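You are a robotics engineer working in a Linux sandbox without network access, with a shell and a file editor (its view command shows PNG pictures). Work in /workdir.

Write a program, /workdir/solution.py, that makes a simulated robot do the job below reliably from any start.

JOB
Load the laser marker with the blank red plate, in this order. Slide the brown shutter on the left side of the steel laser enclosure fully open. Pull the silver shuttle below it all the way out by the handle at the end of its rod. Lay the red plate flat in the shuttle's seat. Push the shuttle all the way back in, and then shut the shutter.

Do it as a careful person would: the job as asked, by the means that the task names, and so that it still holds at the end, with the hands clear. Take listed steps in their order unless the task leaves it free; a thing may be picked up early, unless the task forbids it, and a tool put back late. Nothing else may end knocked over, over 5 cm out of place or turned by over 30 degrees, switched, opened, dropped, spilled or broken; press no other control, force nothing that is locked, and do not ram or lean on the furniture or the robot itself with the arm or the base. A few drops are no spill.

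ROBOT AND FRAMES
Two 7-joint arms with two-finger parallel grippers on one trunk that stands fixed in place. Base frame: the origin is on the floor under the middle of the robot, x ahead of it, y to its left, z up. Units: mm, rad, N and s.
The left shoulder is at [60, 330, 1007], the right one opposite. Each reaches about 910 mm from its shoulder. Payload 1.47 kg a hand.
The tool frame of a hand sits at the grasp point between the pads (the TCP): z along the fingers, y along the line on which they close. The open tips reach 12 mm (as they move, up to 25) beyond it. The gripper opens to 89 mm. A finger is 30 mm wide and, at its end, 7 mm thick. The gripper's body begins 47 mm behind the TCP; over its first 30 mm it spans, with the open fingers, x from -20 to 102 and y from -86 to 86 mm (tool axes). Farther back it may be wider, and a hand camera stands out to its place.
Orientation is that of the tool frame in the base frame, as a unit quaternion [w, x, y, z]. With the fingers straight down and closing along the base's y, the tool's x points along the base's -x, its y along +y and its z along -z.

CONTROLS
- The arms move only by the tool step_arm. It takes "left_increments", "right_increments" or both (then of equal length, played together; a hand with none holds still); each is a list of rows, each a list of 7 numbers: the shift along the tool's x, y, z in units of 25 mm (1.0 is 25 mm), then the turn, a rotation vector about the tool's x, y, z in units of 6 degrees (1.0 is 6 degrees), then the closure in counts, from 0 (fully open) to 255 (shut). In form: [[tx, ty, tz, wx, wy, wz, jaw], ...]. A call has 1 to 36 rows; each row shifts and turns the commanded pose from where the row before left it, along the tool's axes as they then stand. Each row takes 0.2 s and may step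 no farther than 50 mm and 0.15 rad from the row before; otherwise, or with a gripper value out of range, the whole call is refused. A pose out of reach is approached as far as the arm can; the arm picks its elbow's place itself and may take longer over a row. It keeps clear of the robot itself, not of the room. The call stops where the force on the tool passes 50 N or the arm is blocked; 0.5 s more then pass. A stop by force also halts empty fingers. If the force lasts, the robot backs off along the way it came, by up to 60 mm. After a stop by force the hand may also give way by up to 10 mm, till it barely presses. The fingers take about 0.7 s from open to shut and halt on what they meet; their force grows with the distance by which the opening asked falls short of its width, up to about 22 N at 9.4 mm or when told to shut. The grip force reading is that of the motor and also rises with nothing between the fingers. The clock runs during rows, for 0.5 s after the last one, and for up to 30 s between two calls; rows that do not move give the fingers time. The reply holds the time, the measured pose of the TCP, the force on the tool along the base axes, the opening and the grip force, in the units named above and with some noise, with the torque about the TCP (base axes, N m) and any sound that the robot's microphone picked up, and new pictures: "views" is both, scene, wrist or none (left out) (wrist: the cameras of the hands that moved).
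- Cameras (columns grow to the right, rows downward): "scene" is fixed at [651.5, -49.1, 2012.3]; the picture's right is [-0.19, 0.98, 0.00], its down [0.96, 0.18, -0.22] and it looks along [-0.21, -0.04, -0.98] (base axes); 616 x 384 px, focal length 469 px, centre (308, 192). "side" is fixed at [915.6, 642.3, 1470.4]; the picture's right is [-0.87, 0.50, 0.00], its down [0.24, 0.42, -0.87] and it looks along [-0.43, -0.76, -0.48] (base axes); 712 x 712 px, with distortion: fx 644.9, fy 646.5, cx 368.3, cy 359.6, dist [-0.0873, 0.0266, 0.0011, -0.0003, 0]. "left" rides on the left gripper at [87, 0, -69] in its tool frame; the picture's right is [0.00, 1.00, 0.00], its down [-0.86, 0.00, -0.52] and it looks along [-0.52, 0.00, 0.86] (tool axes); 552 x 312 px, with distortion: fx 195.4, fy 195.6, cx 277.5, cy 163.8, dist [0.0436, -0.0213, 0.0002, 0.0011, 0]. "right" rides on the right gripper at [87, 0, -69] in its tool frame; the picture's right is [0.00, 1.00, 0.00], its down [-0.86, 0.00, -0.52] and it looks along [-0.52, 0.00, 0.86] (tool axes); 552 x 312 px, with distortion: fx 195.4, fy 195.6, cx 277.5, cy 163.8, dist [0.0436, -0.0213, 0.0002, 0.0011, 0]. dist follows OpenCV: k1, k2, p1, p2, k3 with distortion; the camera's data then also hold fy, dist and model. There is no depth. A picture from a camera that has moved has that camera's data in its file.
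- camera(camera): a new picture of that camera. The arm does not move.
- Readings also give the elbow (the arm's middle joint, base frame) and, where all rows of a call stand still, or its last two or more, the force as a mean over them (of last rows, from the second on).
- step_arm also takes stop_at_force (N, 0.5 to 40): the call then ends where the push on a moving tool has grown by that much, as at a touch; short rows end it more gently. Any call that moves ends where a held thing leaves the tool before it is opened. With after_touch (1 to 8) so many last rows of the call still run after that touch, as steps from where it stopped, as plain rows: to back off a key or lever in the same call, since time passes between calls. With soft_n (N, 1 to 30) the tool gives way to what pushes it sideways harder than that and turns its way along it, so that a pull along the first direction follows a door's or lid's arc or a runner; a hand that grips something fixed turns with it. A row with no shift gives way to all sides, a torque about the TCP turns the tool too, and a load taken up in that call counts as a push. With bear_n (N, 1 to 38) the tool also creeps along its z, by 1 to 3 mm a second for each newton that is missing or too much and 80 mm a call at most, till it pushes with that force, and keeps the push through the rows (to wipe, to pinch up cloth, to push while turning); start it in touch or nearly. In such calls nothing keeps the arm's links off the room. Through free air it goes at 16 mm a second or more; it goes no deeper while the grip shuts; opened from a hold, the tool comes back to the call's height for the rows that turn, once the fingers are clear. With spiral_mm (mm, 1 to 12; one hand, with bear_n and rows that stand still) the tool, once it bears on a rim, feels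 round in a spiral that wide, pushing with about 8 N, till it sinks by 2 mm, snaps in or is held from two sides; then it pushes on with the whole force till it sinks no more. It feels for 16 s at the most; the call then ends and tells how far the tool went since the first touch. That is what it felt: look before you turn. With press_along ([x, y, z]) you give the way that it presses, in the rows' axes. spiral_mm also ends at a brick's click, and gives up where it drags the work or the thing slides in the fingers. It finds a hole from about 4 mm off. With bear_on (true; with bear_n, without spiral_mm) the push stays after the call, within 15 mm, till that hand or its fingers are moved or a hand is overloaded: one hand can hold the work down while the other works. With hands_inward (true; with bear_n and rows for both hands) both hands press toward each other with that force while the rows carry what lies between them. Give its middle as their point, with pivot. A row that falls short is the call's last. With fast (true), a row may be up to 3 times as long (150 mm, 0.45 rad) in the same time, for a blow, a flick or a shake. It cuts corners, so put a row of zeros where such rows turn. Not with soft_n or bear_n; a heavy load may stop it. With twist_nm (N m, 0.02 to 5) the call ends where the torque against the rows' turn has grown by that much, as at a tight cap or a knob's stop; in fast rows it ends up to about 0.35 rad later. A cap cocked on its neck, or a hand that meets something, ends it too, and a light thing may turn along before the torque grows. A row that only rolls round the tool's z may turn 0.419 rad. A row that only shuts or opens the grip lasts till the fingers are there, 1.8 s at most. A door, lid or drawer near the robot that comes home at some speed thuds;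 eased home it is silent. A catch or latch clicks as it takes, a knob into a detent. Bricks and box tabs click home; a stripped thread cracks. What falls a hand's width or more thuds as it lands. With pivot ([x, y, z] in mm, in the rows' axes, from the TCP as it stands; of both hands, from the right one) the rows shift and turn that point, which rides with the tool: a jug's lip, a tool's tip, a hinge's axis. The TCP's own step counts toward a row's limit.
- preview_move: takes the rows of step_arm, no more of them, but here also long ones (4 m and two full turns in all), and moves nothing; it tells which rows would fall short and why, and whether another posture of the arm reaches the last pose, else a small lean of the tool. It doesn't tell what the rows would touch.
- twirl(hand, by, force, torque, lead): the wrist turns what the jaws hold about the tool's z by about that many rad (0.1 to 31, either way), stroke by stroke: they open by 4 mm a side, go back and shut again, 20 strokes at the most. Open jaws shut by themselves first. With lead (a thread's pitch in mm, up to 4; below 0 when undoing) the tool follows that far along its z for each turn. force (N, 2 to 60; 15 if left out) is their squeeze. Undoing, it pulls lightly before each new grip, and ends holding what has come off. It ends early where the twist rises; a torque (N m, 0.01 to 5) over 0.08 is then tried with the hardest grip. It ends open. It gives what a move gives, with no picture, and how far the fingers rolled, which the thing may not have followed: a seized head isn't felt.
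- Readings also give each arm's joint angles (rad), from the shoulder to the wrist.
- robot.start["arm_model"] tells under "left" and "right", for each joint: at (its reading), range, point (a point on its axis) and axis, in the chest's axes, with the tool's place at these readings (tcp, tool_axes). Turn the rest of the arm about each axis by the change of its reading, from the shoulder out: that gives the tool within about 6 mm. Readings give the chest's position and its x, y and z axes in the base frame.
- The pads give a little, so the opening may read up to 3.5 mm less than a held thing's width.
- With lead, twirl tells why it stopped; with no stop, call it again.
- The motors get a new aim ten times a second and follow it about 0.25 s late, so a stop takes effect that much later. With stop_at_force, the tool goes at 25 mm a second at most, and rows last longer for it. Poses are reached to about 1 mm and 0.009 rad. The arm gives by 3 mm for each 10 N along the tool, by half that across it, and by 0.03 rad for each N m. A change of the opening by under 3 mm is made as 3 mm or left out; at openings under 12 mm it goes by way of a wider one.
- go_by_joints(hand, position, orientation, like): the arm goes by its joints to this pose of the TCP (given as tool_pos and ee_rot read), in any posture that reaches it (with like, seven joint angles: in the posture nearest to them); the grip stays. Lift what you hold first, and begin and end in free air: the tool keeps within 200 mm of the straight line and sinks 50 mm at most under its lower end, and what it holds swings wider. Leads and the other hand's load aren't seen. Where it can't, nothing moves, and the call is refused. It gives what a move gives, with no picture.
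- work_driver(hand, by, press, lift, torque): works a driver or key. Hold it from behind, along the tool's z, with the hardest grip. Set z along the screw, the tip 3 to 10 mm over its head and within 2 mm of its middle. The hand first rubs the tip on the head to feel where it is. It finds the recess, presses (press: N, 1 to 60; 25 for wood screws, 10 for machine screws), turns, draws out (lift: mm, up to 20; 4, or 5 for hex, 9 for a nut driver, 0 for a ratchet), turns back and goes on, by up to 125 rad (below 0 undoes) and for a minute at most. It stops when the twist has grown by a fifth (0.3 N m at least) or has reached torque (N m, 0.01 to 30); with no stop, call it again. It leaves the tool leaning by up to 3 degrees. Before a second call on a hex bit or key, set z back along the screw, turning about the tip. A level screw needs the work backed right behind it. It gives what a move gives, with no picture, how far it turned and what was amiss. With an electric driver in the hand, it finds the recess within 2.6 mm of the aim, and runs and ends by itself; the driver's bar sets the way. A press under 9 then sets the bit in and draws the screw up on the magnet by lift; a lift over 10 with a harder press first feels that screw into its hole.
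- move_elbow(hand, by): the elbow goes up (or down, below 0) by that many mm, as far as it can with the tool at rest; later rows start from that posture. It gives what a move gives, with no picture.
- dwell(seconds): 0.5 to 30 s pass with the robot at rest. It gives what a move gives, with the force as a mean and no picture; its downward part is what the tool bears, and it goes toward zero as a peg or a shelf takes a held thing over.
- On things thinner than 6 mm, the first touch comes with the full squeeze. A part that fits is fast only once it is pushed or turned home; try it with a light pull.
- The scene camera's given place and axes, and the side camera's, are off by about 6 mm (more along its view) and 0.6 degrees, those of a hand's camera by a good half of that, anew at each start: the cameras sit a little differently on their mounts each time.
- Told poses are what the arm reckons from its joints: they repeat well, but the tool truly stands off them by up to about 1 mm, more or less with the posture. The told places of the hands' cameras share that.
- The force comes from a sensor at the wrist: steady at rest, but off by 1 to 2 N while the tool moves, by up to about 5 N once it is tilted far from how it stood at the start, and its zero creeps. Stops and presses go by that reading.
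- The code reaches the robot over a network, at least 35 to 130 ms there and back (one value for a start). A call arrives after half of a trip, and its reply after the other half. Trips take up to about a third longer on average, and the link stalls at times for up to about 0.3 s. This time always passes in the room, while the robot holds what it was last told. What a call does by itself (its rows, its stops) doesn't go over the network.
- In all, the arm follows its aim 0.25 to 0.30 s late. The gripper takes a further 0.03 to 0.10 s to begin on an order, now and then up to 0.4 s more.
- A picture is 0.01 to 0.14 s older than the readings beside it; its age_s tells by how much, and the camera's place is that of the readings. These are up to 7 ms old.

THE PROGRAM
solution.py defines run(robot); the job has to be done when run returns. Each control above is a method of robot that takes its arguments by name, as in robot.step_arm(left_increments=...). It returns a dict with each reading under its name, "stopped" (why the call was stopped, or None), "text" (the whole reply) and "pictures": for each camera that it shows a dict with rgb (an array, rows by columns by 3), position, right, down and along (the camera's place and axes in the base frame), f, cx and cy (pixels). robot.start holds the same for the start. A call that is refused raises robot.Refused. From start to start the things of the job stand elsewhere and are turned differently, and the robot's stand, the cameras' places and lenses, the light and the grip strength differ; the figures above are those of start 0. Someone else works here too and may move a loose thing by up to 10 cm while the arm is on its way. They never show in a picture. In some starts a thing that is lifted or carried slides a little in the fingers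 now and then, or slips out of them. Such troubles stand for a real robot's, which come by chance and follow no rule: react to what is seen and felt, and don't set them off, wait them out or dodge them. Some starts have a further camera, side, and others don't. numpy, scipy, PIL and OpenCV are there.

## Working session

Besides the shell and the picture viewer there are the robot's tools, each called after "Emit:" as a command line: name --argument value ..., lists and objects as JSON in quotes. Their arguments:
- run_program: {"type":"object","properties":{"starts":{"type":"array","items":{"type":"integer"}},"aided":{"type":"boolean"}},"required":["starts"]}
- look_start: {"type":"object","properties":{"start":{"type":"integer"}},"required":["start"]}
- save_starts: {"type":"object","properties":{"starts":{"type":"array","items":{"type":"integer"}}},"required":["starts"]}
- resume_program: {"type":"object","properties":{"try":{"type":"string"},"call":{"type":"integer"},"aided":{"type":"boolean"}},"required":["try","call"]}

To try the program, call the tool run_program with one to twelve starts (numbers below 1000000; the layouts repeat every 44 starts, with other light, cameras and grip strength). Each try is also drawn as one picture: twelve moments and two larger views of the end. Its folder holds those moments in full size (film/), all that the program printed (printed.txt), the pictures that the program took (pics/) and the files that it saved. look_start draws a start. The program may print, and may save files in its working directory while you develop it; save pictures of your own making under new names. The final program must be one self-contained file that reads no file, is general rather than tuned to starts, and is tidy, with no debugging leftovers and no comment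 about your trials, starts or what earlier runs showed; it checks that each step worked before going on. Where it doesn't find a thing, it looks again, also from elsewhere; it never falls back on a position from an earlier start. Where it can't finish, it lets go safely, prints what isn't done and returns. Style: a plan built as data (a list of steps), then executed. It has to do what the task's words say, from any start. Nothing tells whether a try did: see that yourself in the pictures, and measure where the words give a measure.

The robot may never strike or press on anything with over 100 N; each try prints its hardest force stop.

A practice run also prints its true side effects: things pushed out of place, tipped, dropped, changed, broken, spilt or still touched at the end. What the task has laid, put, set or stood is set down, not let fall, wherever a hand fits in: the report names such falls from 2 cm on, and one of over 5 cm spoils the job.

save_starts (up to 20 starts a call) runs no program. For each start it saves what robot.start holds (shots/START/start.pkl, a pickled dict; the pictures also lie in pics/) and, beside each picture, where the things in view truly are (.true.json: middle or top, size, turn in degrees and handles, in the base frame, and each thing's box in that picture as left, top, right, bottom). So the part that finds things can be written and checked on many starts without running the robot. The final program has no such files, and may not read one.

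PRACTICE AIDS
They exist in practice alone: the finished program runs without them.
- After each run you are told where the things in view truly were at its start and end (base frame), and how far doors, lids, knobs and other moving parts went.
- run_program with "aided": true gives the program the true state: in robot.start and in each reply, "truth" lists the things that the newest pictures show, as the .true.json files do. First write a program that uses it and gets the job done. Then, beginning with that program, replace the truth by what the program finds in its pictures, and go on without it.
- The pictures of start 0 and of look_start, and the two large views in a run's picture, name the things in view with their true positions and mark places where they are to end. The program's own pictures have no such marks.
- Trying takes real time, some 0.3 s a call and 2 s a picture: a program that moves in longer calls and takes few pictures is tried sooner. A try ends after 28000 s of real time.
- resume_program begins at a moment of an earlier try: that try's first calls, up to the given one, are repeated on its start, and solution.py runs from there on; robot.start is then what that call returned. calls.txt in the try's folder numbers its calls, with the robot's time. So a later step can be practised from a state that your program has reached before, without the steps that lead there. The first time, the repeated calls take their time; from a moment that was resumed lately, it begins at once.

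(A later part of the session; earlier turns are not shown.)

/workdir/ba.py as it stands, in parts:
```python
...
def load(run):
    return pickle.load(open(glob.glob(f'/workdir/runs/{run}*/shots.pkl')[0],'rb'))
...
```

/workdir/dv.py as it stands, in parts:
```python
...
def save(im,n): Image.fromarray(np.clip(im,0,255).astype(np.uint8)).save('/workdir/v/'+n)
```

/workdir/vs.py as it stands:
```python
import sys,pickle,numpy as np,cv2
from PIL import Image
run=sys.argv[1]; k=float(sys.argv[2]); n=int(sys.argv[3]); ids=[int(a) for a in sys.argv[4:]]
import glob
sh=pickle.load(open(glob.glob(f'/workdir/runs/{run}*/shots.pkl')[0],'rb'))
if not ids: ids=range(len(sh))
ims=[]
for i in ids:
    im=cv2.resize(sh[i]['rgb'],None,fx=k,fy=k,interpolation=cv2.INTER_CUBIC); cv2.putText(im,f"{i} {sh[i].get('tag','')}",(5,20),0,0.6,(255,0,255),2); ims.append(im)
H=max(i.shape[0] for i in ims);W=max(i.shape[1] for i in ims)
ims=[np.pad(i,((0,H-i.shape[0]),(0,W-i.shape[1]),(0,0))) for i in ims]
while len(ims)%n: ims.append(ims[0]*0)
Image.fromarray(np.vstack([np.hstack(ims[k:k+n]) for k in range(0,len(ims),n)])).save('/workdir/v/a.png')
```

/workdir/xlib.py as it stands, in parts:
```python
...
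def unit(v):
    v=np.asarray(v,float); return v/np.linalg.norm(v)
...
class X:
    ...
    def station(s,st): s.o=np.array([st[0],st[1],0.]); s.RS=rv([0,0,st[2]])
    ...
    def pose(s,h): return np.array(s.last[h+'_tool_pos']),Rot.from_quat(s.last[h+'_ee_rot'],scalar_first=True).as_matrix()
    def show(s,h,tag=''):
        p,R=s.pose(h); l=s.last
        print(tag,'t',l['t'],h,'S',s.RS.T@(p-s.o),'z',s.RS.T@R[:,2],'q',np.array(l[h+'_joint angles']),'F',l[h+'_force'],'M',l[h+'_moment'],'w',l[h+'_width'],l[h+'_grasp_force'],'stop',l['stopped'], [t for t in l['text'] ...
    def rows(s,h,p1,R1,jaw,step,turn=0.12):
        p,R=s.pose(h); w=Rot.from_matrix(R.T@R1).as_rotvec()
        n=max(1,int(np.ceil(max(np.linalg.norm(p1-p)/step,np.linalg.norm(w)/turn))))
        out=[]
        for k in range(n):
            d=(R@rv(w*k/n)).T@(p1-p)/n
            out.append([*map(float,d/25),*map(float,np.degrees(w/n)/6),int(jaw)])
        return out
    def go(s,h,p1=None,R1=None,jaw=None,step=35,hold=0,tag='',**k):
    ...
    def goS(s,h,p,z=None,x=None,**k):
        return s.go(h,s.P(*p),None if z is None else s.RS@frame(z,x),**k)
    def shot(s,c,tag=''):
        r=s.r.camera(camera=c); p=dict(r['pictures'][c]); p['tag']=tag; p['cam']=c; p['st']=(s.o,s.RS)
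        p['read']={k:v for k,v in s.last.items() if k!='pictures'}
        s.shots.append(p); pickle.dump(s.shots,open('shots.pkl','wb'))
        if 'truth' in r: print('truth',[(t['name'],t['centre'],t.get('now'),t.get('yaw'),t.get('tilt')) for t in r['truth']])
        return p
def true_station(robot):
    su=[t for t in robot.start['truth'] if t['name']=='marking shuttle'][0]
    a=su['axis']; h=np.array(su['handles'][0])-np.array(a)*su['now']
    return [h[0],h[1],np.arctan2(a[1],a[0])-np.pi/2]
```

Emit:
run_program --starts '[2]' --aided true

```text
start 2: the program crashed; ended at 26 s after 16 calls; force stops 0; side effects: shutter is still touched; picture: runs/005_start2/film.png
truly, at the start (base frame, mm): laser shutter middle [614.0, -331.0, 999.0], slid to -0.0 (shut 0.0, open 100.0); marking shuttle middle [611.0, -384.0, 948.0], slid to 0.0 (shut 0.0, open 150.0); blank plate middle [520.0, -105.0, 901.0], turned 173.0 degrees; blank plate middle [610.0, 159.0, 901.0], turned -90.0 degrees; electric screwdriver middle [875.0, -19.0, 1102.0], turned -90.0 degrees
truly, at the end (base frame, mm): laser shutter middle [614.0, -331.0, 1043.0], slid to 44.5 (shut 0.0, open 100.0); marking shuttle middle [611.0, -384.0, 948.0], slid to 0.0 (shut 0.0, open 150.0); blank plate middle [520.0, -105.0, 901.0], turned 173.0 degrees; shuttle seat top [611.0, -420.0, 954.0], turned -90.0 degrees; electric screwdriver middle [875.0, -19.0, 1102.0], turned -90.0 degrees
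truly, parts that move: laser shutter slides from 0 (shut) to 100 (open) mm: -0 at the start, -0 to 48.2 on the way, 44.5 at the end; marking shuttle slides from 0 (shut) to 150 (open) mm: 0 at the start, 0 to 0 on the way, 0 at the end
, [520.0, -105.0, 901.0], None, 173.0, 0), ('electric screwdriver', [875.0, -19.0, 1102.0], None, -90.0, 0)]
grip err [0.  0.  1.4] 0.009 t 16.8 right S [ -14.1  -61.  1027. ] z [ 0.77 -0.64 -0.  ] q [ 0.35  0.06  0.09  2.37 -1.91  1.3   0.9 ] F [2.3, 0.4, 3.7] M [-0.08, 0.09, -0.34] w 21.8 27.7 stop None []
truth [('laser shutter', [614.0, -331.0, 999.0], -0.0, None, None), ('marking shuttle', [611.0, -384.0, 948.0], 0.0, None, None), ('blank plate', [520.0, -105.0, 901.0], None, 173.0, 0), ('electric screwdriver', [875.0, -19.0, 1102.0], None, -90.0, 0)]
truth [('laser shutter', [614.0, -331.0, 999.0], -0.0, None, None), ('marking shuttle', [611.0, -384.0, 948.0], 0.0, None, None), ('blank plate', [520.0, -105.0, 901.0], None, 173.0, 0), ('electric screwdriver', [875.0, -19.0, 1102.0], None, -90.0, 0)]
up 3 err [-0.1  0.  -1.9] 0.004 t 18.3 right S [ -14.1  -61.  1027.1] z [ 0.77 -0.64 -0.  ] q [ 0.35  0.06  0.09  2.37 -1.91  1.3   0.9 ] F [2.8, 0.6, -1.9] M [0.15, -0.41, -0.17] w 21.8 27.9 stop None []
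up 10 err [ 0.   0.  -0.3] 0.004 t 20.0 right S [ -14.   -61.  1035.7] z [ 0.77 -0.64 -0.  ] q [ 0.35  0.04  0.09  2.37 -1.9   1.29  0.88] F [1.5, 1.0, -1.9] M [0.35, 0.19, -0.31] w 21.8 28.1 stop None []
up 30 err [-0.1  0.3  1. ] 0.005 t 22.2 right S [ -14.1  -60.7 1057. ] z [ 0.76 -0.65  0.  ] q [ 0.35 -0.01  0.09  2.36 -1.89  1.27  0.83] F [2.1, 0.8, -2.0] M [0.41, 0.48, -0.34] w 21.8 27.4 stop None []
up 50 err [-0.3  0.1 -0.8] 0.005 t 24.2 right S [ -14.3  -60.9 1075.2] z [ 0.76 -0.65  0.  ] q [ 0.35 -0.04  0.09  2.35 -1.87  1.25  0.79] F [-0.4, 0.2, -2.4] M [0.37, 0.44, -0.32] w 21.8 27.4 stop None []
loose err [1.  0.3 0.4] 0.000 t 26.2 right S [ -13.3  -60.6 1075.6] z [ 0.76 -0.65  0.  ] q [ 0.35 -0.04  0.09  2.35 -1.87  1.25  0.79] F [3.4, 1.4, -1.1] M [0.14, 0.1, -0.3] w 30.0 1.3 stop None []
Traceback (most recent call last):
  File "solution.py", line 65, in run
    x.go(h,jaw=170,hold=5,tag='loose'); x.shot(h); x.go(h,jaw=255,hold=4,tag='grip')
                                        ~~~~~~^^^
  File "solution.py", line 45, in shot
    if 'truth' in r: print('truth',[(t['name'],t['centre'],t.get('now'),t.get('yaw'),t.get('tilt')) for t in r['truth']])
                                               ~^^^^^^^^^^
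KeyError: 'centre'
```

```bash
cd /workdir; sed -i "s/print('truth',\[(t\['name'\],t\['centre'\],t.get('now'),t.get('yaw'),t.get('tilt')) for t in r\['truth'\]\])/print('truth',[(t['name'][-7:],t.get('now')) if 'now' in t else t for t in r['truth'] if 'driver' not in t['name'] and ('plate' not in t['name'] or s.plates)])/; s/s.n=0;/s.n=0; s.plates=False;/" xlib.py; cat xlib.py e2.py > solution.py
```

```text
(no output)
```

Emit:
run_program --starts '[2]' --aided true

```text
start 2: the program ran to its end; ended at 90 s after 67 calls; force stops 0; side effects: none; picture: runs/006_start2/film.png
truly, at the start (base frame, mm): laser shutter middle [614.0, -331.0, 999.0], slid to -0.0 (shut 0.0, open 100.0); marking shuttle middle [611.0, -384.0, 948.0], slid to 0.0 (shut 0.0, open 150.0); blank plate middle [520.0, -105.0, 901.0], turned 173.0 degrees; blank plate middle [610.0, 159.0, 901.0], turned -90.0 degrees; electric screwdriver middle [875.0, -19.0, 1102.0], turned -90.0 degrees
truly, at the end (base frame, mm): laser shutter middle [614.0, -331.0, 1098.0], slid to 99.5 (shut 0.0, open 100.0); marking shuttle middle [611.0, -234.0, 948.0], slid to 150.0 (shut 0.0, open 150.0); blank plate middle [520.0, -105.0, 901.0], turned 173.0 degrees; shuttle seat top [611.0, -270.0, 954.0], turned -90.0 degrees; electric screwdriver middle [875.0, -19.0, 1102.0], turned -90.0 degrees; blank plate middle [610.0, 159.0, 901.0], turned -90.0 degrees
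truly, parts that move: laser shutter slides from 0 (shut) to 100 (open) mm: -0 at the start, -0 to 99.5 on the way, 99.5 at the end; marking shuttle slides from 0 (shut) to 150 (open) mm: 0 at the start, 0 to 150 on the way, 150 at the end
, 0.0] w 88.8 0.1 stop None []
truth [('shutter', 99.5), ('shuttle', 150.0), {'name': 'shuttle seat', 'top': [611.0, -270.0, 954.0], 'size': [114.0, 56.0], 'yaw': -90.0}]
 err [-0.4  0.1 -0.6] 0.003 t 78.5 right S [  -0.4   10.1 1019.4] z [ 0. -0. -1.] q [ 0.21  0.28 -0.04  1.53  0.01  1.33 -1.4 ] F [-0.2, -0.2, 0.2] M [0.04, -0.04, 0.01] w 88.8 0.1 stop None []
truth [('shutter', 99.5), ('shuttle', 150.0), {'name': 'shuttle seat', 'top': [611.0, -270.0, 954.0], 'size': [114.0, 56.0], 'yaw': -90.0}]
 err [-0.1  0.8  0. ] 0.001 t 79.5 right S [ -0.1   0.8 990. ] z [ 0.  0. -1.] q [ 0.19  0.29 -0.04  1.61  0.01  1.24 -1.42] F [-0.1, 0.0, 0.3] M [0.01, -0.04, 0.0] w 88.8 0.1 stop None []
truth [('shutter', 99.5), ('shuttle', 150.0), {'name': 'shuttle seat', 'top': [611.0, -270.0, 954.0], 'size': [114.0, 56.0], 'yaw': -90.0}]
truth [('shutter', 99.5), ('shuttle', 150.0), {'name': 'shuttle seat', 'top': [611.0, -270.0, 954.0], 'size': [114.0, 56.0], 'yaw': -90.0}]
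 err [ 0.6 -1.1 -0.6] 0.001 t 81.2 right S [   0.6    8.9 1019.4] z [ 0.  0. -1.] q [ 0.2   0.29 -0.03  1.52  0.01  1.33 -1.4 ] F [0.0, 0.0, 0.0] M [0.0, 0.0, 0.0] w 88.8 0.1 stop None []
 err [-0.6  0.7  0.5] 0.003 t 82.4 right S [ -50.6   20.7 1020.5] z [ 0.  0. -1.] q [ 0.23  0.11 -0.01  1.75  0.    1.28 -1.36] F [0.1, 0.1, 0.2] M [0.0, 0.01, 0.0] w 88.8 0.2 stop None []
truth [('shutter', 99.5), ('shuttle', 150.0), {'name': 'shuttle seat', 'top': [611.0, -270.0, 954.0], 'size': [114.0, 56.0], 'yaw': -90.0}]
 err [ 0.3 -0.9  0.5] 0.005 t 84.4 right S [ -19.7   39.1 1040.5] z [-0.  0. -1.] q [ 0.19  0.24  0.06  1.54 -0.01  1.37 -2.11] F [-0.1, 0.0, 0.2] M [0.02, -0.03, -0.01] w 88.8 0.0 stop None []
truth [('shutter', 99.5), ('shuttle', 150.0), {'name': 'shuttle seat', 'top': [611.0, -270.0, 954.0], 'size': [114.0, 56.0], 'yaw': -90.0}]
 err [ 0.3 -0.2  0. ] 0.006 t 87.9 right S [   0.3   39.8 1040. ] z [-0.  0. -1.] q [ 0.3   0.31 -0.09  1.43  0.03  1.4  -0.57] F [-0.2, -0.1, 0.1] M [0.03, -0.04, 0.01] w 88.8 0.0 stop None []
truth [('shutter', 99.5), ('shuttle', 150.0), {'name': 'shuttle seat', 'top': [611.0, -270.0, 954.0], 'size': [114.0, 56.0], 'yaw': -90.0}]
 err [-0.2  0.2  0.8] 0.006 t 90.2 right S [  -0.2   20.2 1020.8] z [ 0.   -0.49 -0.87] q [ 0.46  0.44 -0.08  1.36 -0.45  1.55 -1.14] F [0.7, -0.1, -0.4] M [-0.03, 0.07, -0.05] w 88.8 0.0 stop None []
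truth [('shutter', 99.5), ('shuttle', 150.0), {'name': 'shuttle seat', 'top': [611.0, -270.0, 954.0], 'size': [114.0, 56.0], 'yaw': -90.0}]
```

```bash
cd /workdir; sed -n '16,58p' runs/006_start2/printed.txt | sed 's/ z \[[^]]*\] q \[[^]]*\]//; s/, {.name.: .shuttle seat.*//' | cut -c1-260; python3 -c "
from ba import *
print([(i,p['cam']) for i,p in enumerate(load('006'))])"; python3 vs.py 006 1.6 2 16 17 18 20 21 23
```

```text
truth [('shutter', 43.5), ('shuttle', 0.0)
grip err [-0.2  0.2  0.5] 0.002 t 28.9 right S [ -13.9  -60.9 1075.5] F [2.6, 0.8, 1.0] M [-0.01, 0.31, -0.31] w 21.8 28.1 stop None []
up 70 err [ 0.3 -0.3  0.1] 0.004 t 31.1 right S [ -13.7  -61.3 1096.1] F [5.9, 0.6, -2.1] M [0.1, 0.38, -0.29] w 21.8 28.2 stop None []
up 85 err [ 0.1 -0.2  0.5] 0.003 t 32.9 right S [ -13.9  -61.2 1111.5] F [7.6, 0.7, -2.5] M [0.39, 0.18, -0.36] w 21.8 28.1 stop None []
up 92 err [0.  0.2 1.8] 0.003 t 34.5 right S [ -14.   -60.8 1119.8] F [7.9, 0.1, 0.2] M [0.29, 0.18, -0.11] w 21.8 28.2 stop None []
up 96 err [-0.2  0.   1.4] 0.003 t 35.9 right S [ -14.2  -61.  1123.4] F [7.2, 0.0, 2.3] M [0.22, 0.35, -0.22] w 21.8 28.0 stop None []
up 99 err [ 0.1 -0.1  0.4] 0.005 t 37.2 right S [ -13.9  -61.1 1125.4] F [7.5, 0.0, 3.7] M [0.27, 0.51, -0.18] w 21.8 27.9 stop None []
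up 102 err [ 0.1 -0.1 -1.7] 0.008 t 38.6 right S [ -13.9  -61.1 1126.3] F [7.5, 0.2, 1.4] M [0.1, 0.63, -0.32] w 21.8 28.2 stop None []
truth [('shutter', 99.4), ('shuttle', 0.0)
open err [ 0.  -0.1  0.2] 0.000 t 41.1 right S [ -13.9  -61.2 1126.5] F [2.3, 0.7, 1.1] M [0.13, 0.09, -0.29] w 46.6 0.1 stop None []
truth [('shutter', 99.5), ('shuttle', 0.0)
 err [-2.31  0.77 -2.34] 0.004 t 42.2 right S [ -62.2  -21.9 1123.7] F [2.2, 0.8, 1.0] M [0.13, 0.08, -0.3] w 46.6 0.1 stop None []
truth [('shutter', 99.5), ('shuttle', 0.0)
truth [('shutter', 99.5), ('shuttle', 0.0)
 err [0.5 0.6 1.3] 0.005 t 45.7 right S [ -59.5   50.6 1091.3] F [0.0, 0.0, -0.2] M [0.0, -0.02, 0.0] w 46.6 0.1 stop None []
 err [ 0.2 -0.9  0. ] 0.003 t 47.0 right S [   0.2   14.1 1040. ] F [0.0, -0.2, 0.2] M [0.03, -0.01, 0.0] w 46.6 0.1 stop None []
truth [('shutter', 99.5), ('shuttle', 0.0)
 err [-0.7 -0.3 -0.6] 0.007 t 49.9 right S [ -0.7   1.7 984.4] F [0.4, -0.1, -0.1] M [0.01, 0.04, -0.02] w 46.6 0.0 stop None []
truth [('shutter', 99.5), ('shuttle', 0.0)
truth [('shutter', 99.5), ('shuttle', 0.0)
grip err [ 0.5  0.  -0.1] 0.000 t 52.0 right S [ -0.2   1.7 984.3] F [2.5, 0.0, 0.9] M [-0.07, 0.36, -0.05] w 21.5 27.6 stop None []
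out 3 err [-0.2 -2.8 -0.6] 0.005 t 53.4 right S [ -0.2   2.2 984.4] F [3.4, -2.8, -0.2] M [-0.03, -0.07, 0.0] w 21.5 27.9 stop None []
out 10 err [ 0.   2.3 -0.4] 0.003 t 55.0 right S [  0.   14.3 984.6] F [2.8, -1.3, -1.7] M [-0.16, -0.13, -0.13] w 21.5 28.5 stop None []
out 30 err [ 0.1  0.6 -0.2] 0.010 t 57.1 right S [  0.1  32.6 984.8] F [-1.4, -0.5, -1.5] M [-0.05, -0.14, -0.22] w 21.5 27.7 stop None []
out 80 err [ 0.1  0.2 -0.4] 0.006 t 61.1 right S [  0.1  82.2 984.6] F [4.1, 1.3, -3.4] M [-0.01, 0.33, -0.09] w 21.5 27.5 stop None []
out 130 err [ 0.1 -0.5 -0.2] 0.005 t 64.3 right S [  0.1 131.5 984.8] F [3.4, -1.3, -5.1] M [0.05, 0.34, 0.01] w 21.5 28.2 stop None []
out 142 err [ 0.  -0.2 -0.2] 0.003 t 66.1 right S [  0.  143.8 984.8] F [4.5, -0.8, -6.2] M [-0.09, 0.22, -0.21] w 21.5 27.8 stop None []
out 146 err [ 0.1 -0.2 -0.1] 0.003 t 67.5 right S [  0.1 147.8 984.9] F [3.9, -1.0, -5.7] M [-0.05, 0.29, -0.17] w 21.5 27.7 stop None []
out 149 err [ 0.1  1.  -0.2] 0.003 t 68.9 right S [  0.1 152.  984.8] F [4.8, -0.4, -6.5] M [-0.04, 0.24, -0.12] w 21.5 27.6 stop None ['heard: click']
out 152 err [ 0.1 -2.  -0.2] 0.003 t 70.3 right S [  0.1 152.  984.8] F [2.3, -3.2, -5.8] M [0.06, 0.17, -0.07] w 21.5 27.7 stop None []
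open err [ 0.  -0.2 -0.7] 0.000 t 73.5 right S [  0.1 151.8 984.1] F [0.4, -0.2, -0.3] M [0.02, 0.06, -0.02] w 47.4 0.1 stop None []
truth [('shutter', 99.5), ('shuttle', 150.0)
 err [-1.3  2.9  3.2] 0.002 t 74.7 right S [  -1.3  162.9 1053.2] F [0.1, 0.0, -0.2] M [-0.02, 0.01, -0.01] w 47.4 0.1 stop None []
truth [('shutter', 99.5), ('shuttle', 150.0)
truth [('shutter', 99.5), ('shuttle', 150.0)
truth [('shutter', 99.5), ('shuttle', 150.0)
 err [0.9 0.  0.4] 0.003 t 77.1 right S [   0.9   60.  1080.4] F [0.2, 0.0, 0.2] M [0.0, 0.02, 0.0] w 88.8 0.1 stop None []
truth [('shutter', 99.5), ('shuttle', 150.0)
 err [-0.4  0.1 -0.6] 0.003 t 78.5 right S [  -0.4   10.1 1019.4] F [-0.2, -0.2, 0.2] M [0.04, -0.04, 0.01] w 88.8 0.1 stop None []
truth [('shutter', 99.5), ('shuttle', 150.0)
 err [-0.1  0.8  0. ] 0.001 t 79.5 right S [ -0.1   0.8 990. ] F [-0.1, 0.0, 0.3] M [0.01, -0.04, 0.0] w 88.8 0.1 stop None []
truth [('shutter', 99.5), ('shuttle', 150.0)
truth [('shutter', 99.5), ('shuttle', 150.0)
[(0, 'right'), (1, 'right'), (2, 'side'), (3, 'right'), (4, 'side'), (5, 'right'), (6, 'right'), (7, 'side'), (8, 'right'), (9, 'right'), (10, 'side'), (11, 'right'), (12, 'right'), (13, 'side'), (14, 'scene'), (15, 'right'), (16, 'right'), (17, 'right'), (18, 'side'), (19, 'right'), (20, 'right'), (21, 'right'), (22, 'right')]Traceback (most recent call last):
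  File "/workdir/vs.py", line 9, in <module>
    im=cv2.resize(sh[i]['rgb'],None,fx=k,fy=k,interpolation=cv2.INTER_CUBIC); cv2.putText(im,f"{i} {sh[i].get('tag','')}",(5,20),0,0.6,(255,0,255),2); ims.append(im)
                  ~~^^^
IndexError: list index out of range
```

View /workdir/v/a.png

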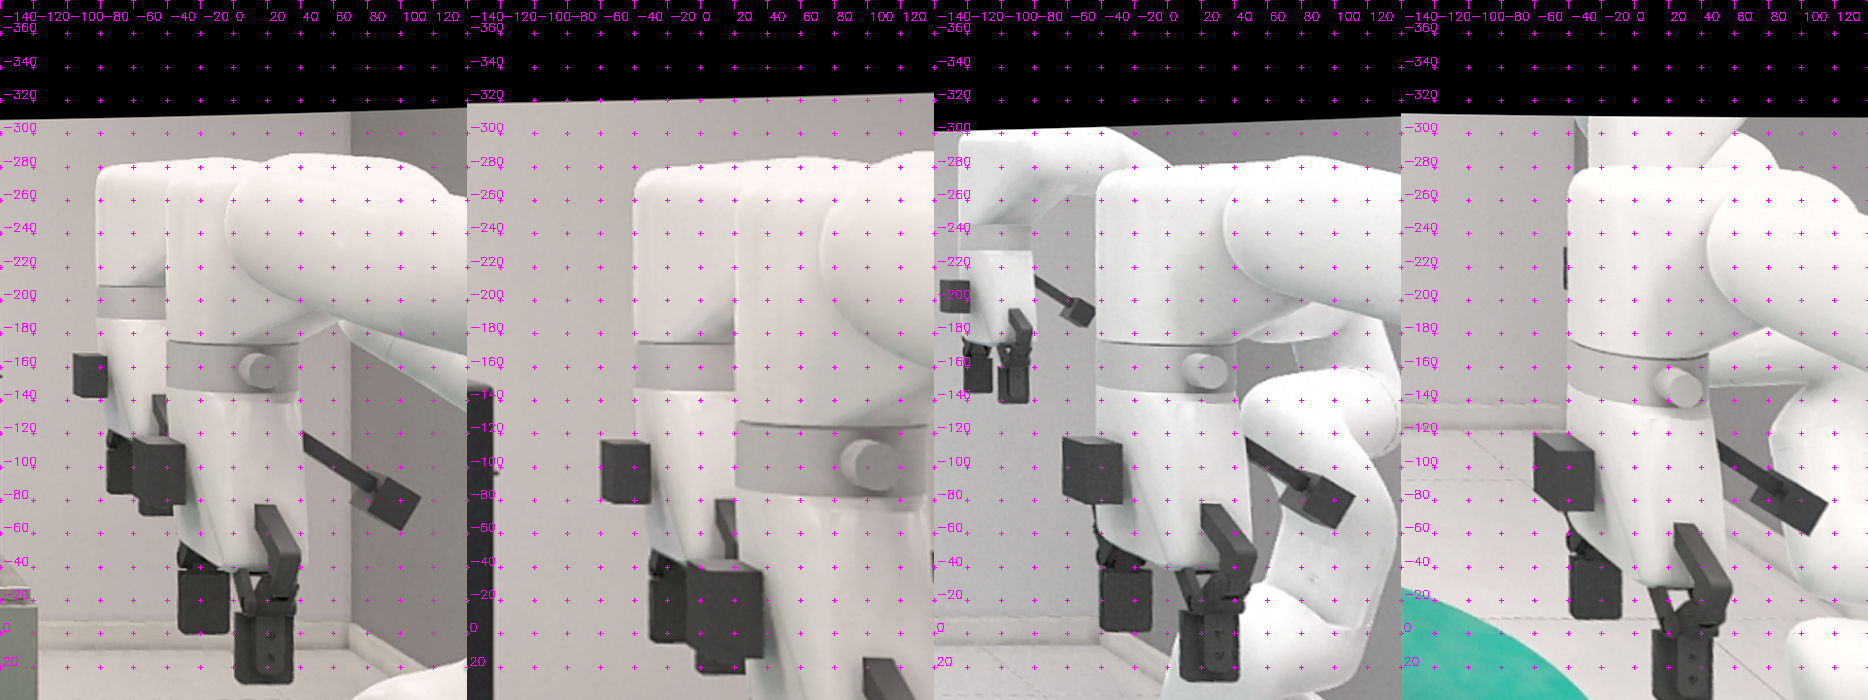

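```bash
cd /workdir; python3 vs.py 006 1.6 2 15 16 17 19 21 22; python3 - <<'E'
from ba import *
sh=load('006')
save(np.hstack([cv2.resize(sh[i]['rgb'][280:660,60:440],None,fx=1.6,fy=1.6,interpolation=cv2.INTER_CUBIC) for i in (10,13,18)]),'b.png')
E
```

```text
(no output)
```

View /workdir/v/a.png

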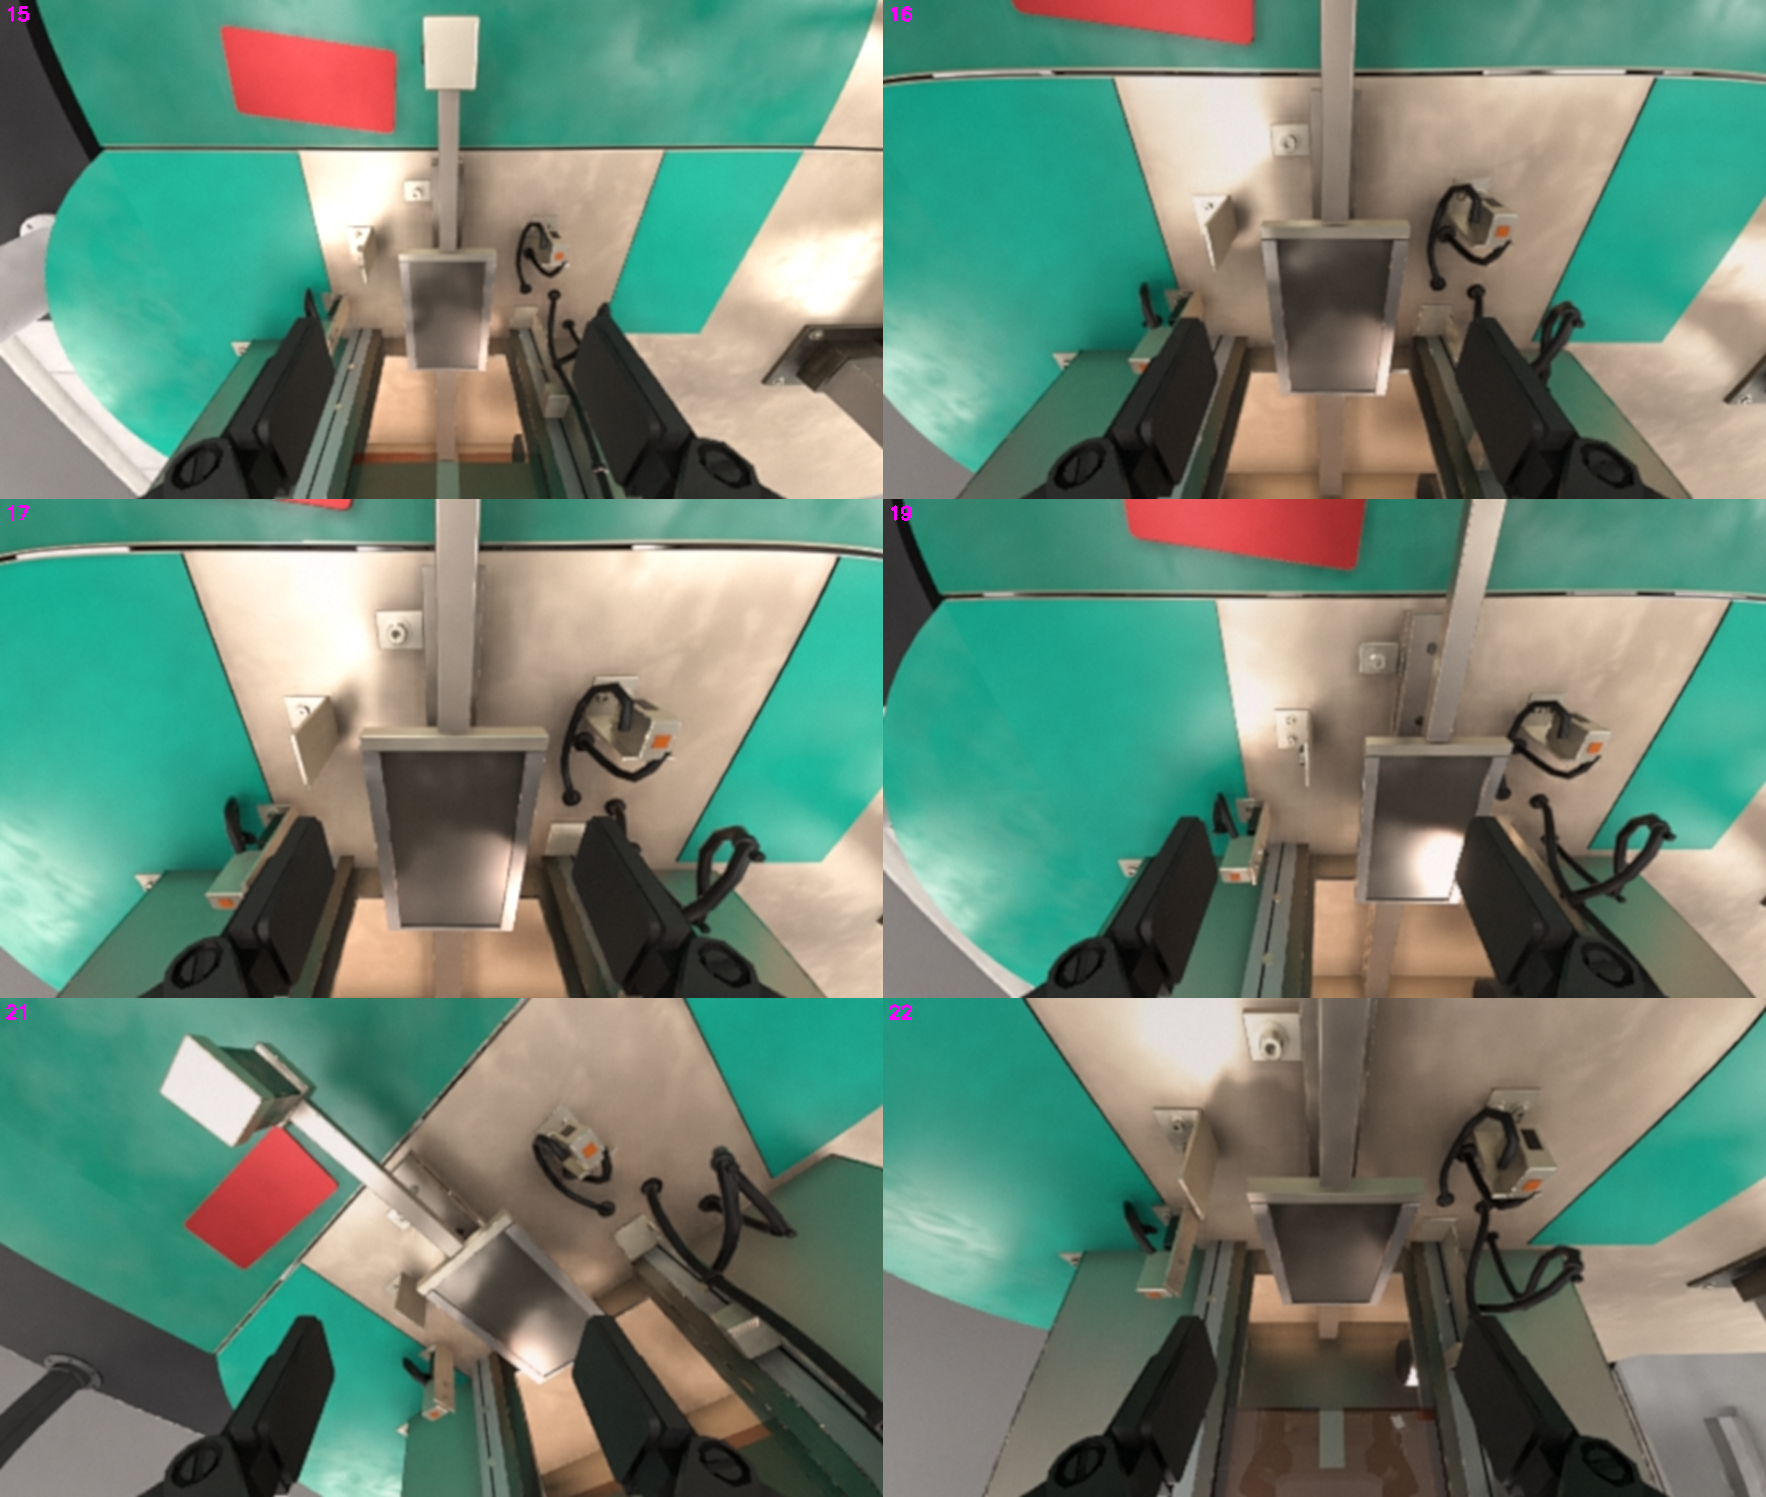

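View /workdir/v/b.png

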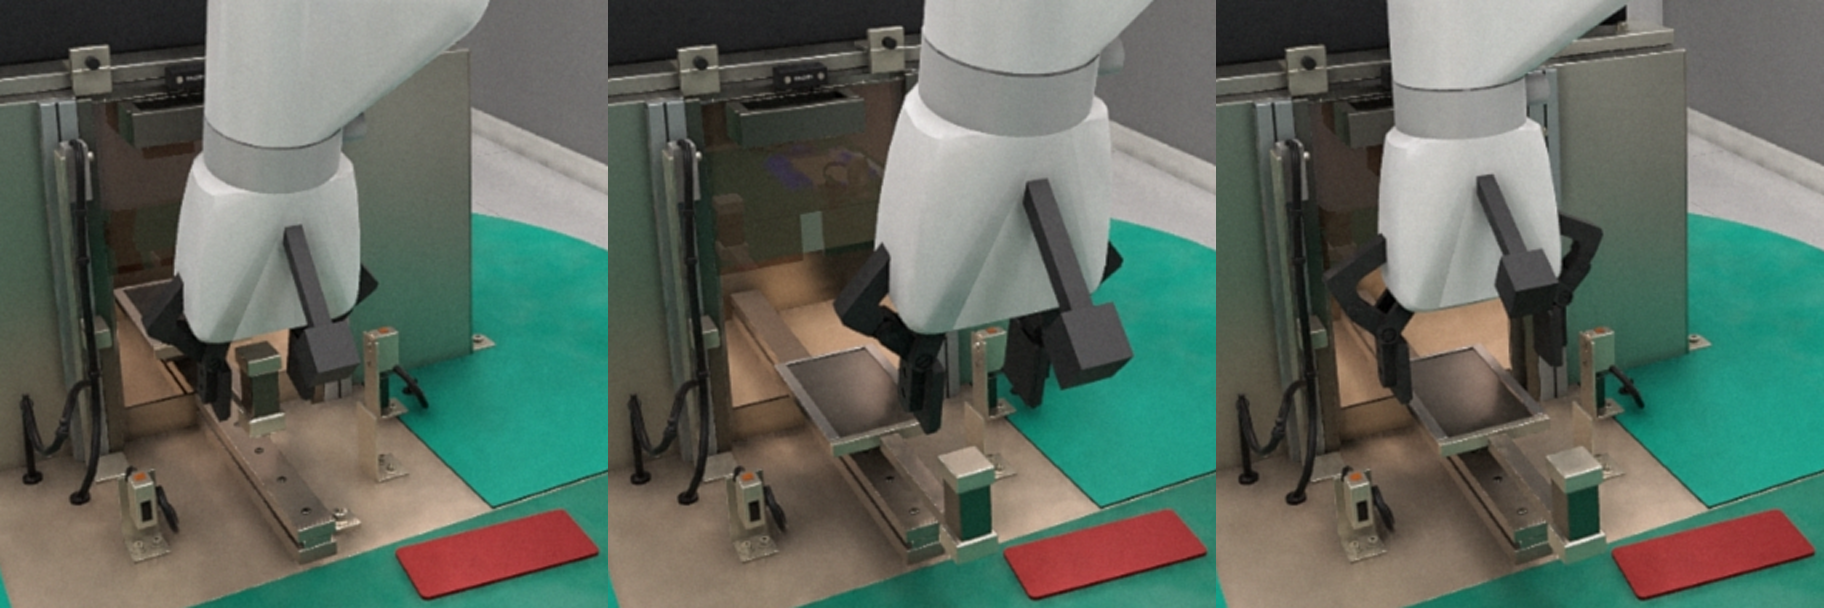

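```bash
cd /workdir; python3 - <<'E'
s=open('xlib.py').read()
s=s.replace("s.n=0;","s.n=0; s.cmd={};")
s=s.replace("p,R=s.pose(h); w=Rot","p,R=s.cmd.get(h) or s.pose(h); w=Rot")
s=s.replace("""        p,R=s.pose(h)
        p1=p if""","""        p,R=s.cmd.get(h) or s.pose(h)
        p1=p if""")
s=s.replace("""        p,R=s.pose(h)
        s.show""","""        p,R=s.pose(h); s.cmd[h]=(p,R) if s.last['stopped'] or 'bear_n' in k else (p1,R1)
        s.show""")
s=s.replace("'z',s.RS.T@R[:,2],'q',np.array(l[h+'_joint angles']),","*(('q',np.array(l[h+'_joint angles'])) if getattr(s,'qq',0) else ()),")
s=s.replace("'M',l[h+'_moment'],","")
open('xlib.py','w').write(s)
E
cat > e3.py <<'E'
def plate(x):
    r=x.r.camera(camera='scene')
    t=[t for t in r['truth'] if t['name']=='blank plate'][0]; print(t)
    return x.RS.T@(np.array(t['centre'])-x.o),np.radians(t['yaw'])
def run(robot):
    x=X(robot); x.station(true_station(robot))
    x.go('left',np.array([250,450,1300.]),views='none')
    h='right'
    c,yaw=plate(x)
    x.goS(h,(-250,150,1250),(0,0,-1),(-1,1,0))
    x.goS(h,(-100,60,1080),(0,0,-1),(0,1,0))
    a=np.radians(40); z=np.array([np.cos(a),-np.sin(a),0]); G=np.array([-14,-61,1026.])
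    x.goS(h,G-z*60+[0,0,15],z,(1,1,0),jaw=120)
    x.goS(h,G,z,(1,1,0),step=10,stop_at_force=6)
    x.go(h,jaw=255,hold=4,tag='grip')
    x.goS(h,G+[0,0,108],step=10,stop_at_force=12,tag='up')
    x.go(h,hold=3)
    x.go(h,jaw=120,hold=5,tag='open')
    p,R=x.pose(h); x.go(h,p-R[:,2]*60)
    x.goS(h,(-60,50,1090),(0,-0.26,-0.97),(0,1,0))
    x.goS(h,(0,15,1040),(0,-0.26,-0.97),(0,1,0))
    x.goS(h,(0,2,985),step=10,stop_at_force=6)
    x.go(h,jaw=255,hold=4,tag='grip')
    x.goS(h,(0,160,985),step=10,stop_at_force=12,tag='out')
    x.go(h,jaw=120,hold=5,tag='open')
    x.goS(h,(0,160,1050))
    x.goS(h,(0,0,1020),(0,0,-1),(0,1,0),jaw=255)
    x.goS(h,(0,-8,985))
    x.goS(h,(0,-8,970),step=0.8,stop_at_force=2,tag='floor'); x.go(h,hold=3)
    x.goS(h,(0,-8,990),jaw=112,hold=3)
    x.goS(h,(0,-8,970),step=0.8,stop_at_force=2,tag='rim'); x.go(h,hold=3)
    x.goS(h,(0,10,1030))
    for d in (0.3,0.3,0.3,0.3,-0.5,-0.5,1,-1):
        x.go(h,x.cmd[h][0]+[d,d,d],tag='small %.1f'%d)
    # drag
    z=unit([0.5,0.5,-0.707]); T=c+[0,0,2]
    x.goS(h,(-100,130,1060),(0,0,-1),(-1,1,0),jaw=255)
    x.goS(h,T-z*25+[0,0,40],z,(0,0,1)); x.shot(h); x.shot('side')
    x.goS(h,T-z*25+[0,0,0],step=2,stop_at_force=3,tag='touch'); x.go(h,hold=3)
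    p,R=x.cmd[h]
    x.go(h,p+[-40,30,0],step=5,bear_n=4,press_along=(R.T@[0,0,-1]).tolist(),tag='drag'); x.shot(h); x.shot('side')
    x.go(h,x.cmd[h][0]+[0,0,60])
    c,yaw=plate(x)
    u=np.array([np.cos(yaw),np.sin(yaw),0]); u=u*np.sign(u@[-1,1,0])
    G=c+u*20
    x.goS(h,(G[0],G[1],1000),(0,0,-1),u,jaw=66); x.shot(h)
    x.goS(h,(G[0],G[1],930)); x.shot(h)
    x.goS(h,(G[0],G[1],912),step=1,stop_at_force=2,tag='mat'); x.go(h,hold=3)
    x.go(h,x.cmd[h][0]+[0,0,2.5],hold=1,tag='lift'); x.shot(h)
    x.go(h,jaw=255,hold=2,tag='close'); x.shot(h); x.shot('side')
    x.go(h,x.cmd[h][0]+[0,0,20],step=5); x.shot(h); x.shot('side'); plate(x)
    x.goS(h,(-100,130,1000),step=10)
    x.goS(h,(-70,30,1000),(0,0,-1),(0,1,0),step=10); x.shot(h)
    x.goS(h,(0,-9,1000),step=10); x.shot(h); plate(x)
    x.goS(h,(0,-9,986),step=10); x.shot(h); x.shot('side')
    x.goS(h,(0,-9,970),step=0.8,stop_at_force=2,tag='seat'); x.go(h,hold=3); x.shot(h)
    x.go(h,jaw=80,hold=2,tag='release'); x.shot(h)
    x.goS(h,(0,0,1000),step=10); x.shot(h); x.shot('side')
    x.goS(h,(0,60,1080)); x.shot(h); plate(x)
E
cat xlib.py e3.py > solution.py
```

```text
(no output)
```

Emit:
run_program --starts '[2]' --aided true

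```text
start 2: the program ran to its end; ended at 113 s after 80 calls; force stops 0; side effects: none; picture: runs/007_start2/film.png
truly, at the start (base frame, mm): laser shutter middle [614.0, -331.0, 999.0], slid to -0.0 (shut 0.0, open 100.0); marking shuttle middle [611.0, -384.0, 948.0], slid to 0.0 (shut 0.0, open 150.0); blank plate middle [520.0, -105.0, 901.0], turned 173.0 degrees; blank plate middle [610.0, 159.0, 901.0], turned -90.0 degrees; electric screwdriver middle [875.0, -19.0, 1102.0], turned -90.0 degrees
truly, at the end (base frame, mm): laser shutter middle [614.0, -331.0, 1098.0], slid to 99.5 (shut 0.0, open 100.0); marking shuttle middle [611.0, -234.0, 948.0], slid to 150.0 (shut 0.0, open 150.0); blank plate middle [611.0, -270.0, 955.0], turned 90.0 degrees; shuttle seat top [611.0, -270.0, 954.0], turned -90.0 degrees; electric screwdriver middle [875.0, -19.0, 1102.0], turned -90.0 degrees; blank plate middle [610.0, 159.0, 901.0], turned -90.0 degrees
truly, parts that move: laser shutter slides from 0 (shut) to 100 (open) mm: -0 at the start, -0 to 100 on the way, 99.5 at the end; marking shuttle slides from 0 (shut) to 150 (open) mm: 0 at the start, 0 to 150 on the way, 150 at the end
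56.0], 'yaw': -90.0}]
 err [ 0.5  1.6 -1.5] 0.007 t 103.2 right S [  0.5  -7.4 998.5] F [-2.1, 3.3, -0.1] w 50.0 28.4 stop None []
truth [('shutter', 99.3), ('shuttle', 150.0), {'name': 'shuttle seat', 'top': [611.0, -270.0, 954.0], 'size': [114.0, 56.0], 'yaw': -90.0}]
{'name': 'blank plate', 'centre': [611.0, -268.0, 977.0], 'size': [110.0, 50.0, 3.0], 'yaw': 90.0, 'tilt': 0, 'foot_top_z': [975.0, 979.0]}
 err [ 0.1 -0.5 -0.8] 0.005 t 104.3 right S [  0.1  -9.5 985.2] F [0.1, 0.1, -0.3] w 50.0 27.4 stop None []
truth [('shutter', 99.5), ('shuttle', 150.0), {'name': 'shuttle seat', 'top': [611.0, -270.0, 954.0], 'size': [114.0, 56.0], 'yaw': -90.0}]
truth [('shutter', 99.5), ('shuttle', 150.0), {'name': 'shuttle seat', 'top': [611.0, -270.0, 954.0], 'size': [114.0, 56.0], 'yaw': -90.0}]
seat err [ 0.6 -0.2  9.5] 0.005 t 107.1 right S [  0.6  -9.2 979.5] F [0.0, 0.1, 0.7] w 50.0 27.7 stop stopped in row 11 (right hand): the force on the tool changed by as much as was asked; the commanded pose now lies on the row's line, as far along as the tool got ["stopped in row 11 (right hand): the force on the tool changed by as much as was asked; the commanded pose now lies on the row's line, as far along as the tool got"]
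 err [0. 0. 0.] 0.000 t 108.5 right S [  0.6  -9.2 979.5] F [0.0, 0.1, 0.5] w 50.0 28.4 stop None []
truth [('shutter', 99.5), ('shuttle', 150.0), {'name': 'shuttle seat', 'top': [611.0, -270.0, 954.0], 'size': [114.0, 56.0], 'yaw': -90.0}]
release err [ 0.1 -0.1  0. ] 0.000 t 110.0 right S [  0.7  -9.3 979.5] F [0.0, 0.0, 0.2] w 60.7 0.1 stop None []
truth [('shutter', 99.5), ('shuttle', 150.0), {'name': 'shuttle seat', 'top': [611.0, -270.0, 954.0], 'size': [114.0, 56.0], 'yaw': -90.0}]
 err [-0.8  0.6  0. ] 0.002 t 111.2 right S [  -0.8    0.6 1000. ] F [0.2, 0.3, 0.2] w 60.7 0.0 stop None []
truth [('shutter', 99.5), ('shuttle', 150.0), {'name': 'shuttle seat', 'top': [611.0, -270.0, 954.0], 'size': [114.0, 56.0], 'yaw': -90.0}]
truth [('shutter', 99.5), ('shuttle', 150.0), {'name': 'shuttle seat', 'top': [611.0, -270.0, 954.0], 'size': [114.0, 56.0], 'yaw': -90.0}]
 err [-1.  0. -1.] 0.004 t 112.6 right S [  -1.   60. 1079.] F [-0.1, 0.0, -0.4] w 60.7 0.0 stop None []
truth [('shutter', 99.5), ('shuttle', 150.0), {'name': 'shuttle seat', 'top': [611.0, -270.0, 954.0], 'size': [114.0, 56.0], 'yaw': -90.0}]
{'name': 'blank plate', 'centre': [611.0, -270.0, 955.0], 'size': [110.0, 50.0, 3.0], 'yaw': 90.0, 'tilt': 0, 'foot_top_z': [954.0, 957.0]}
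```

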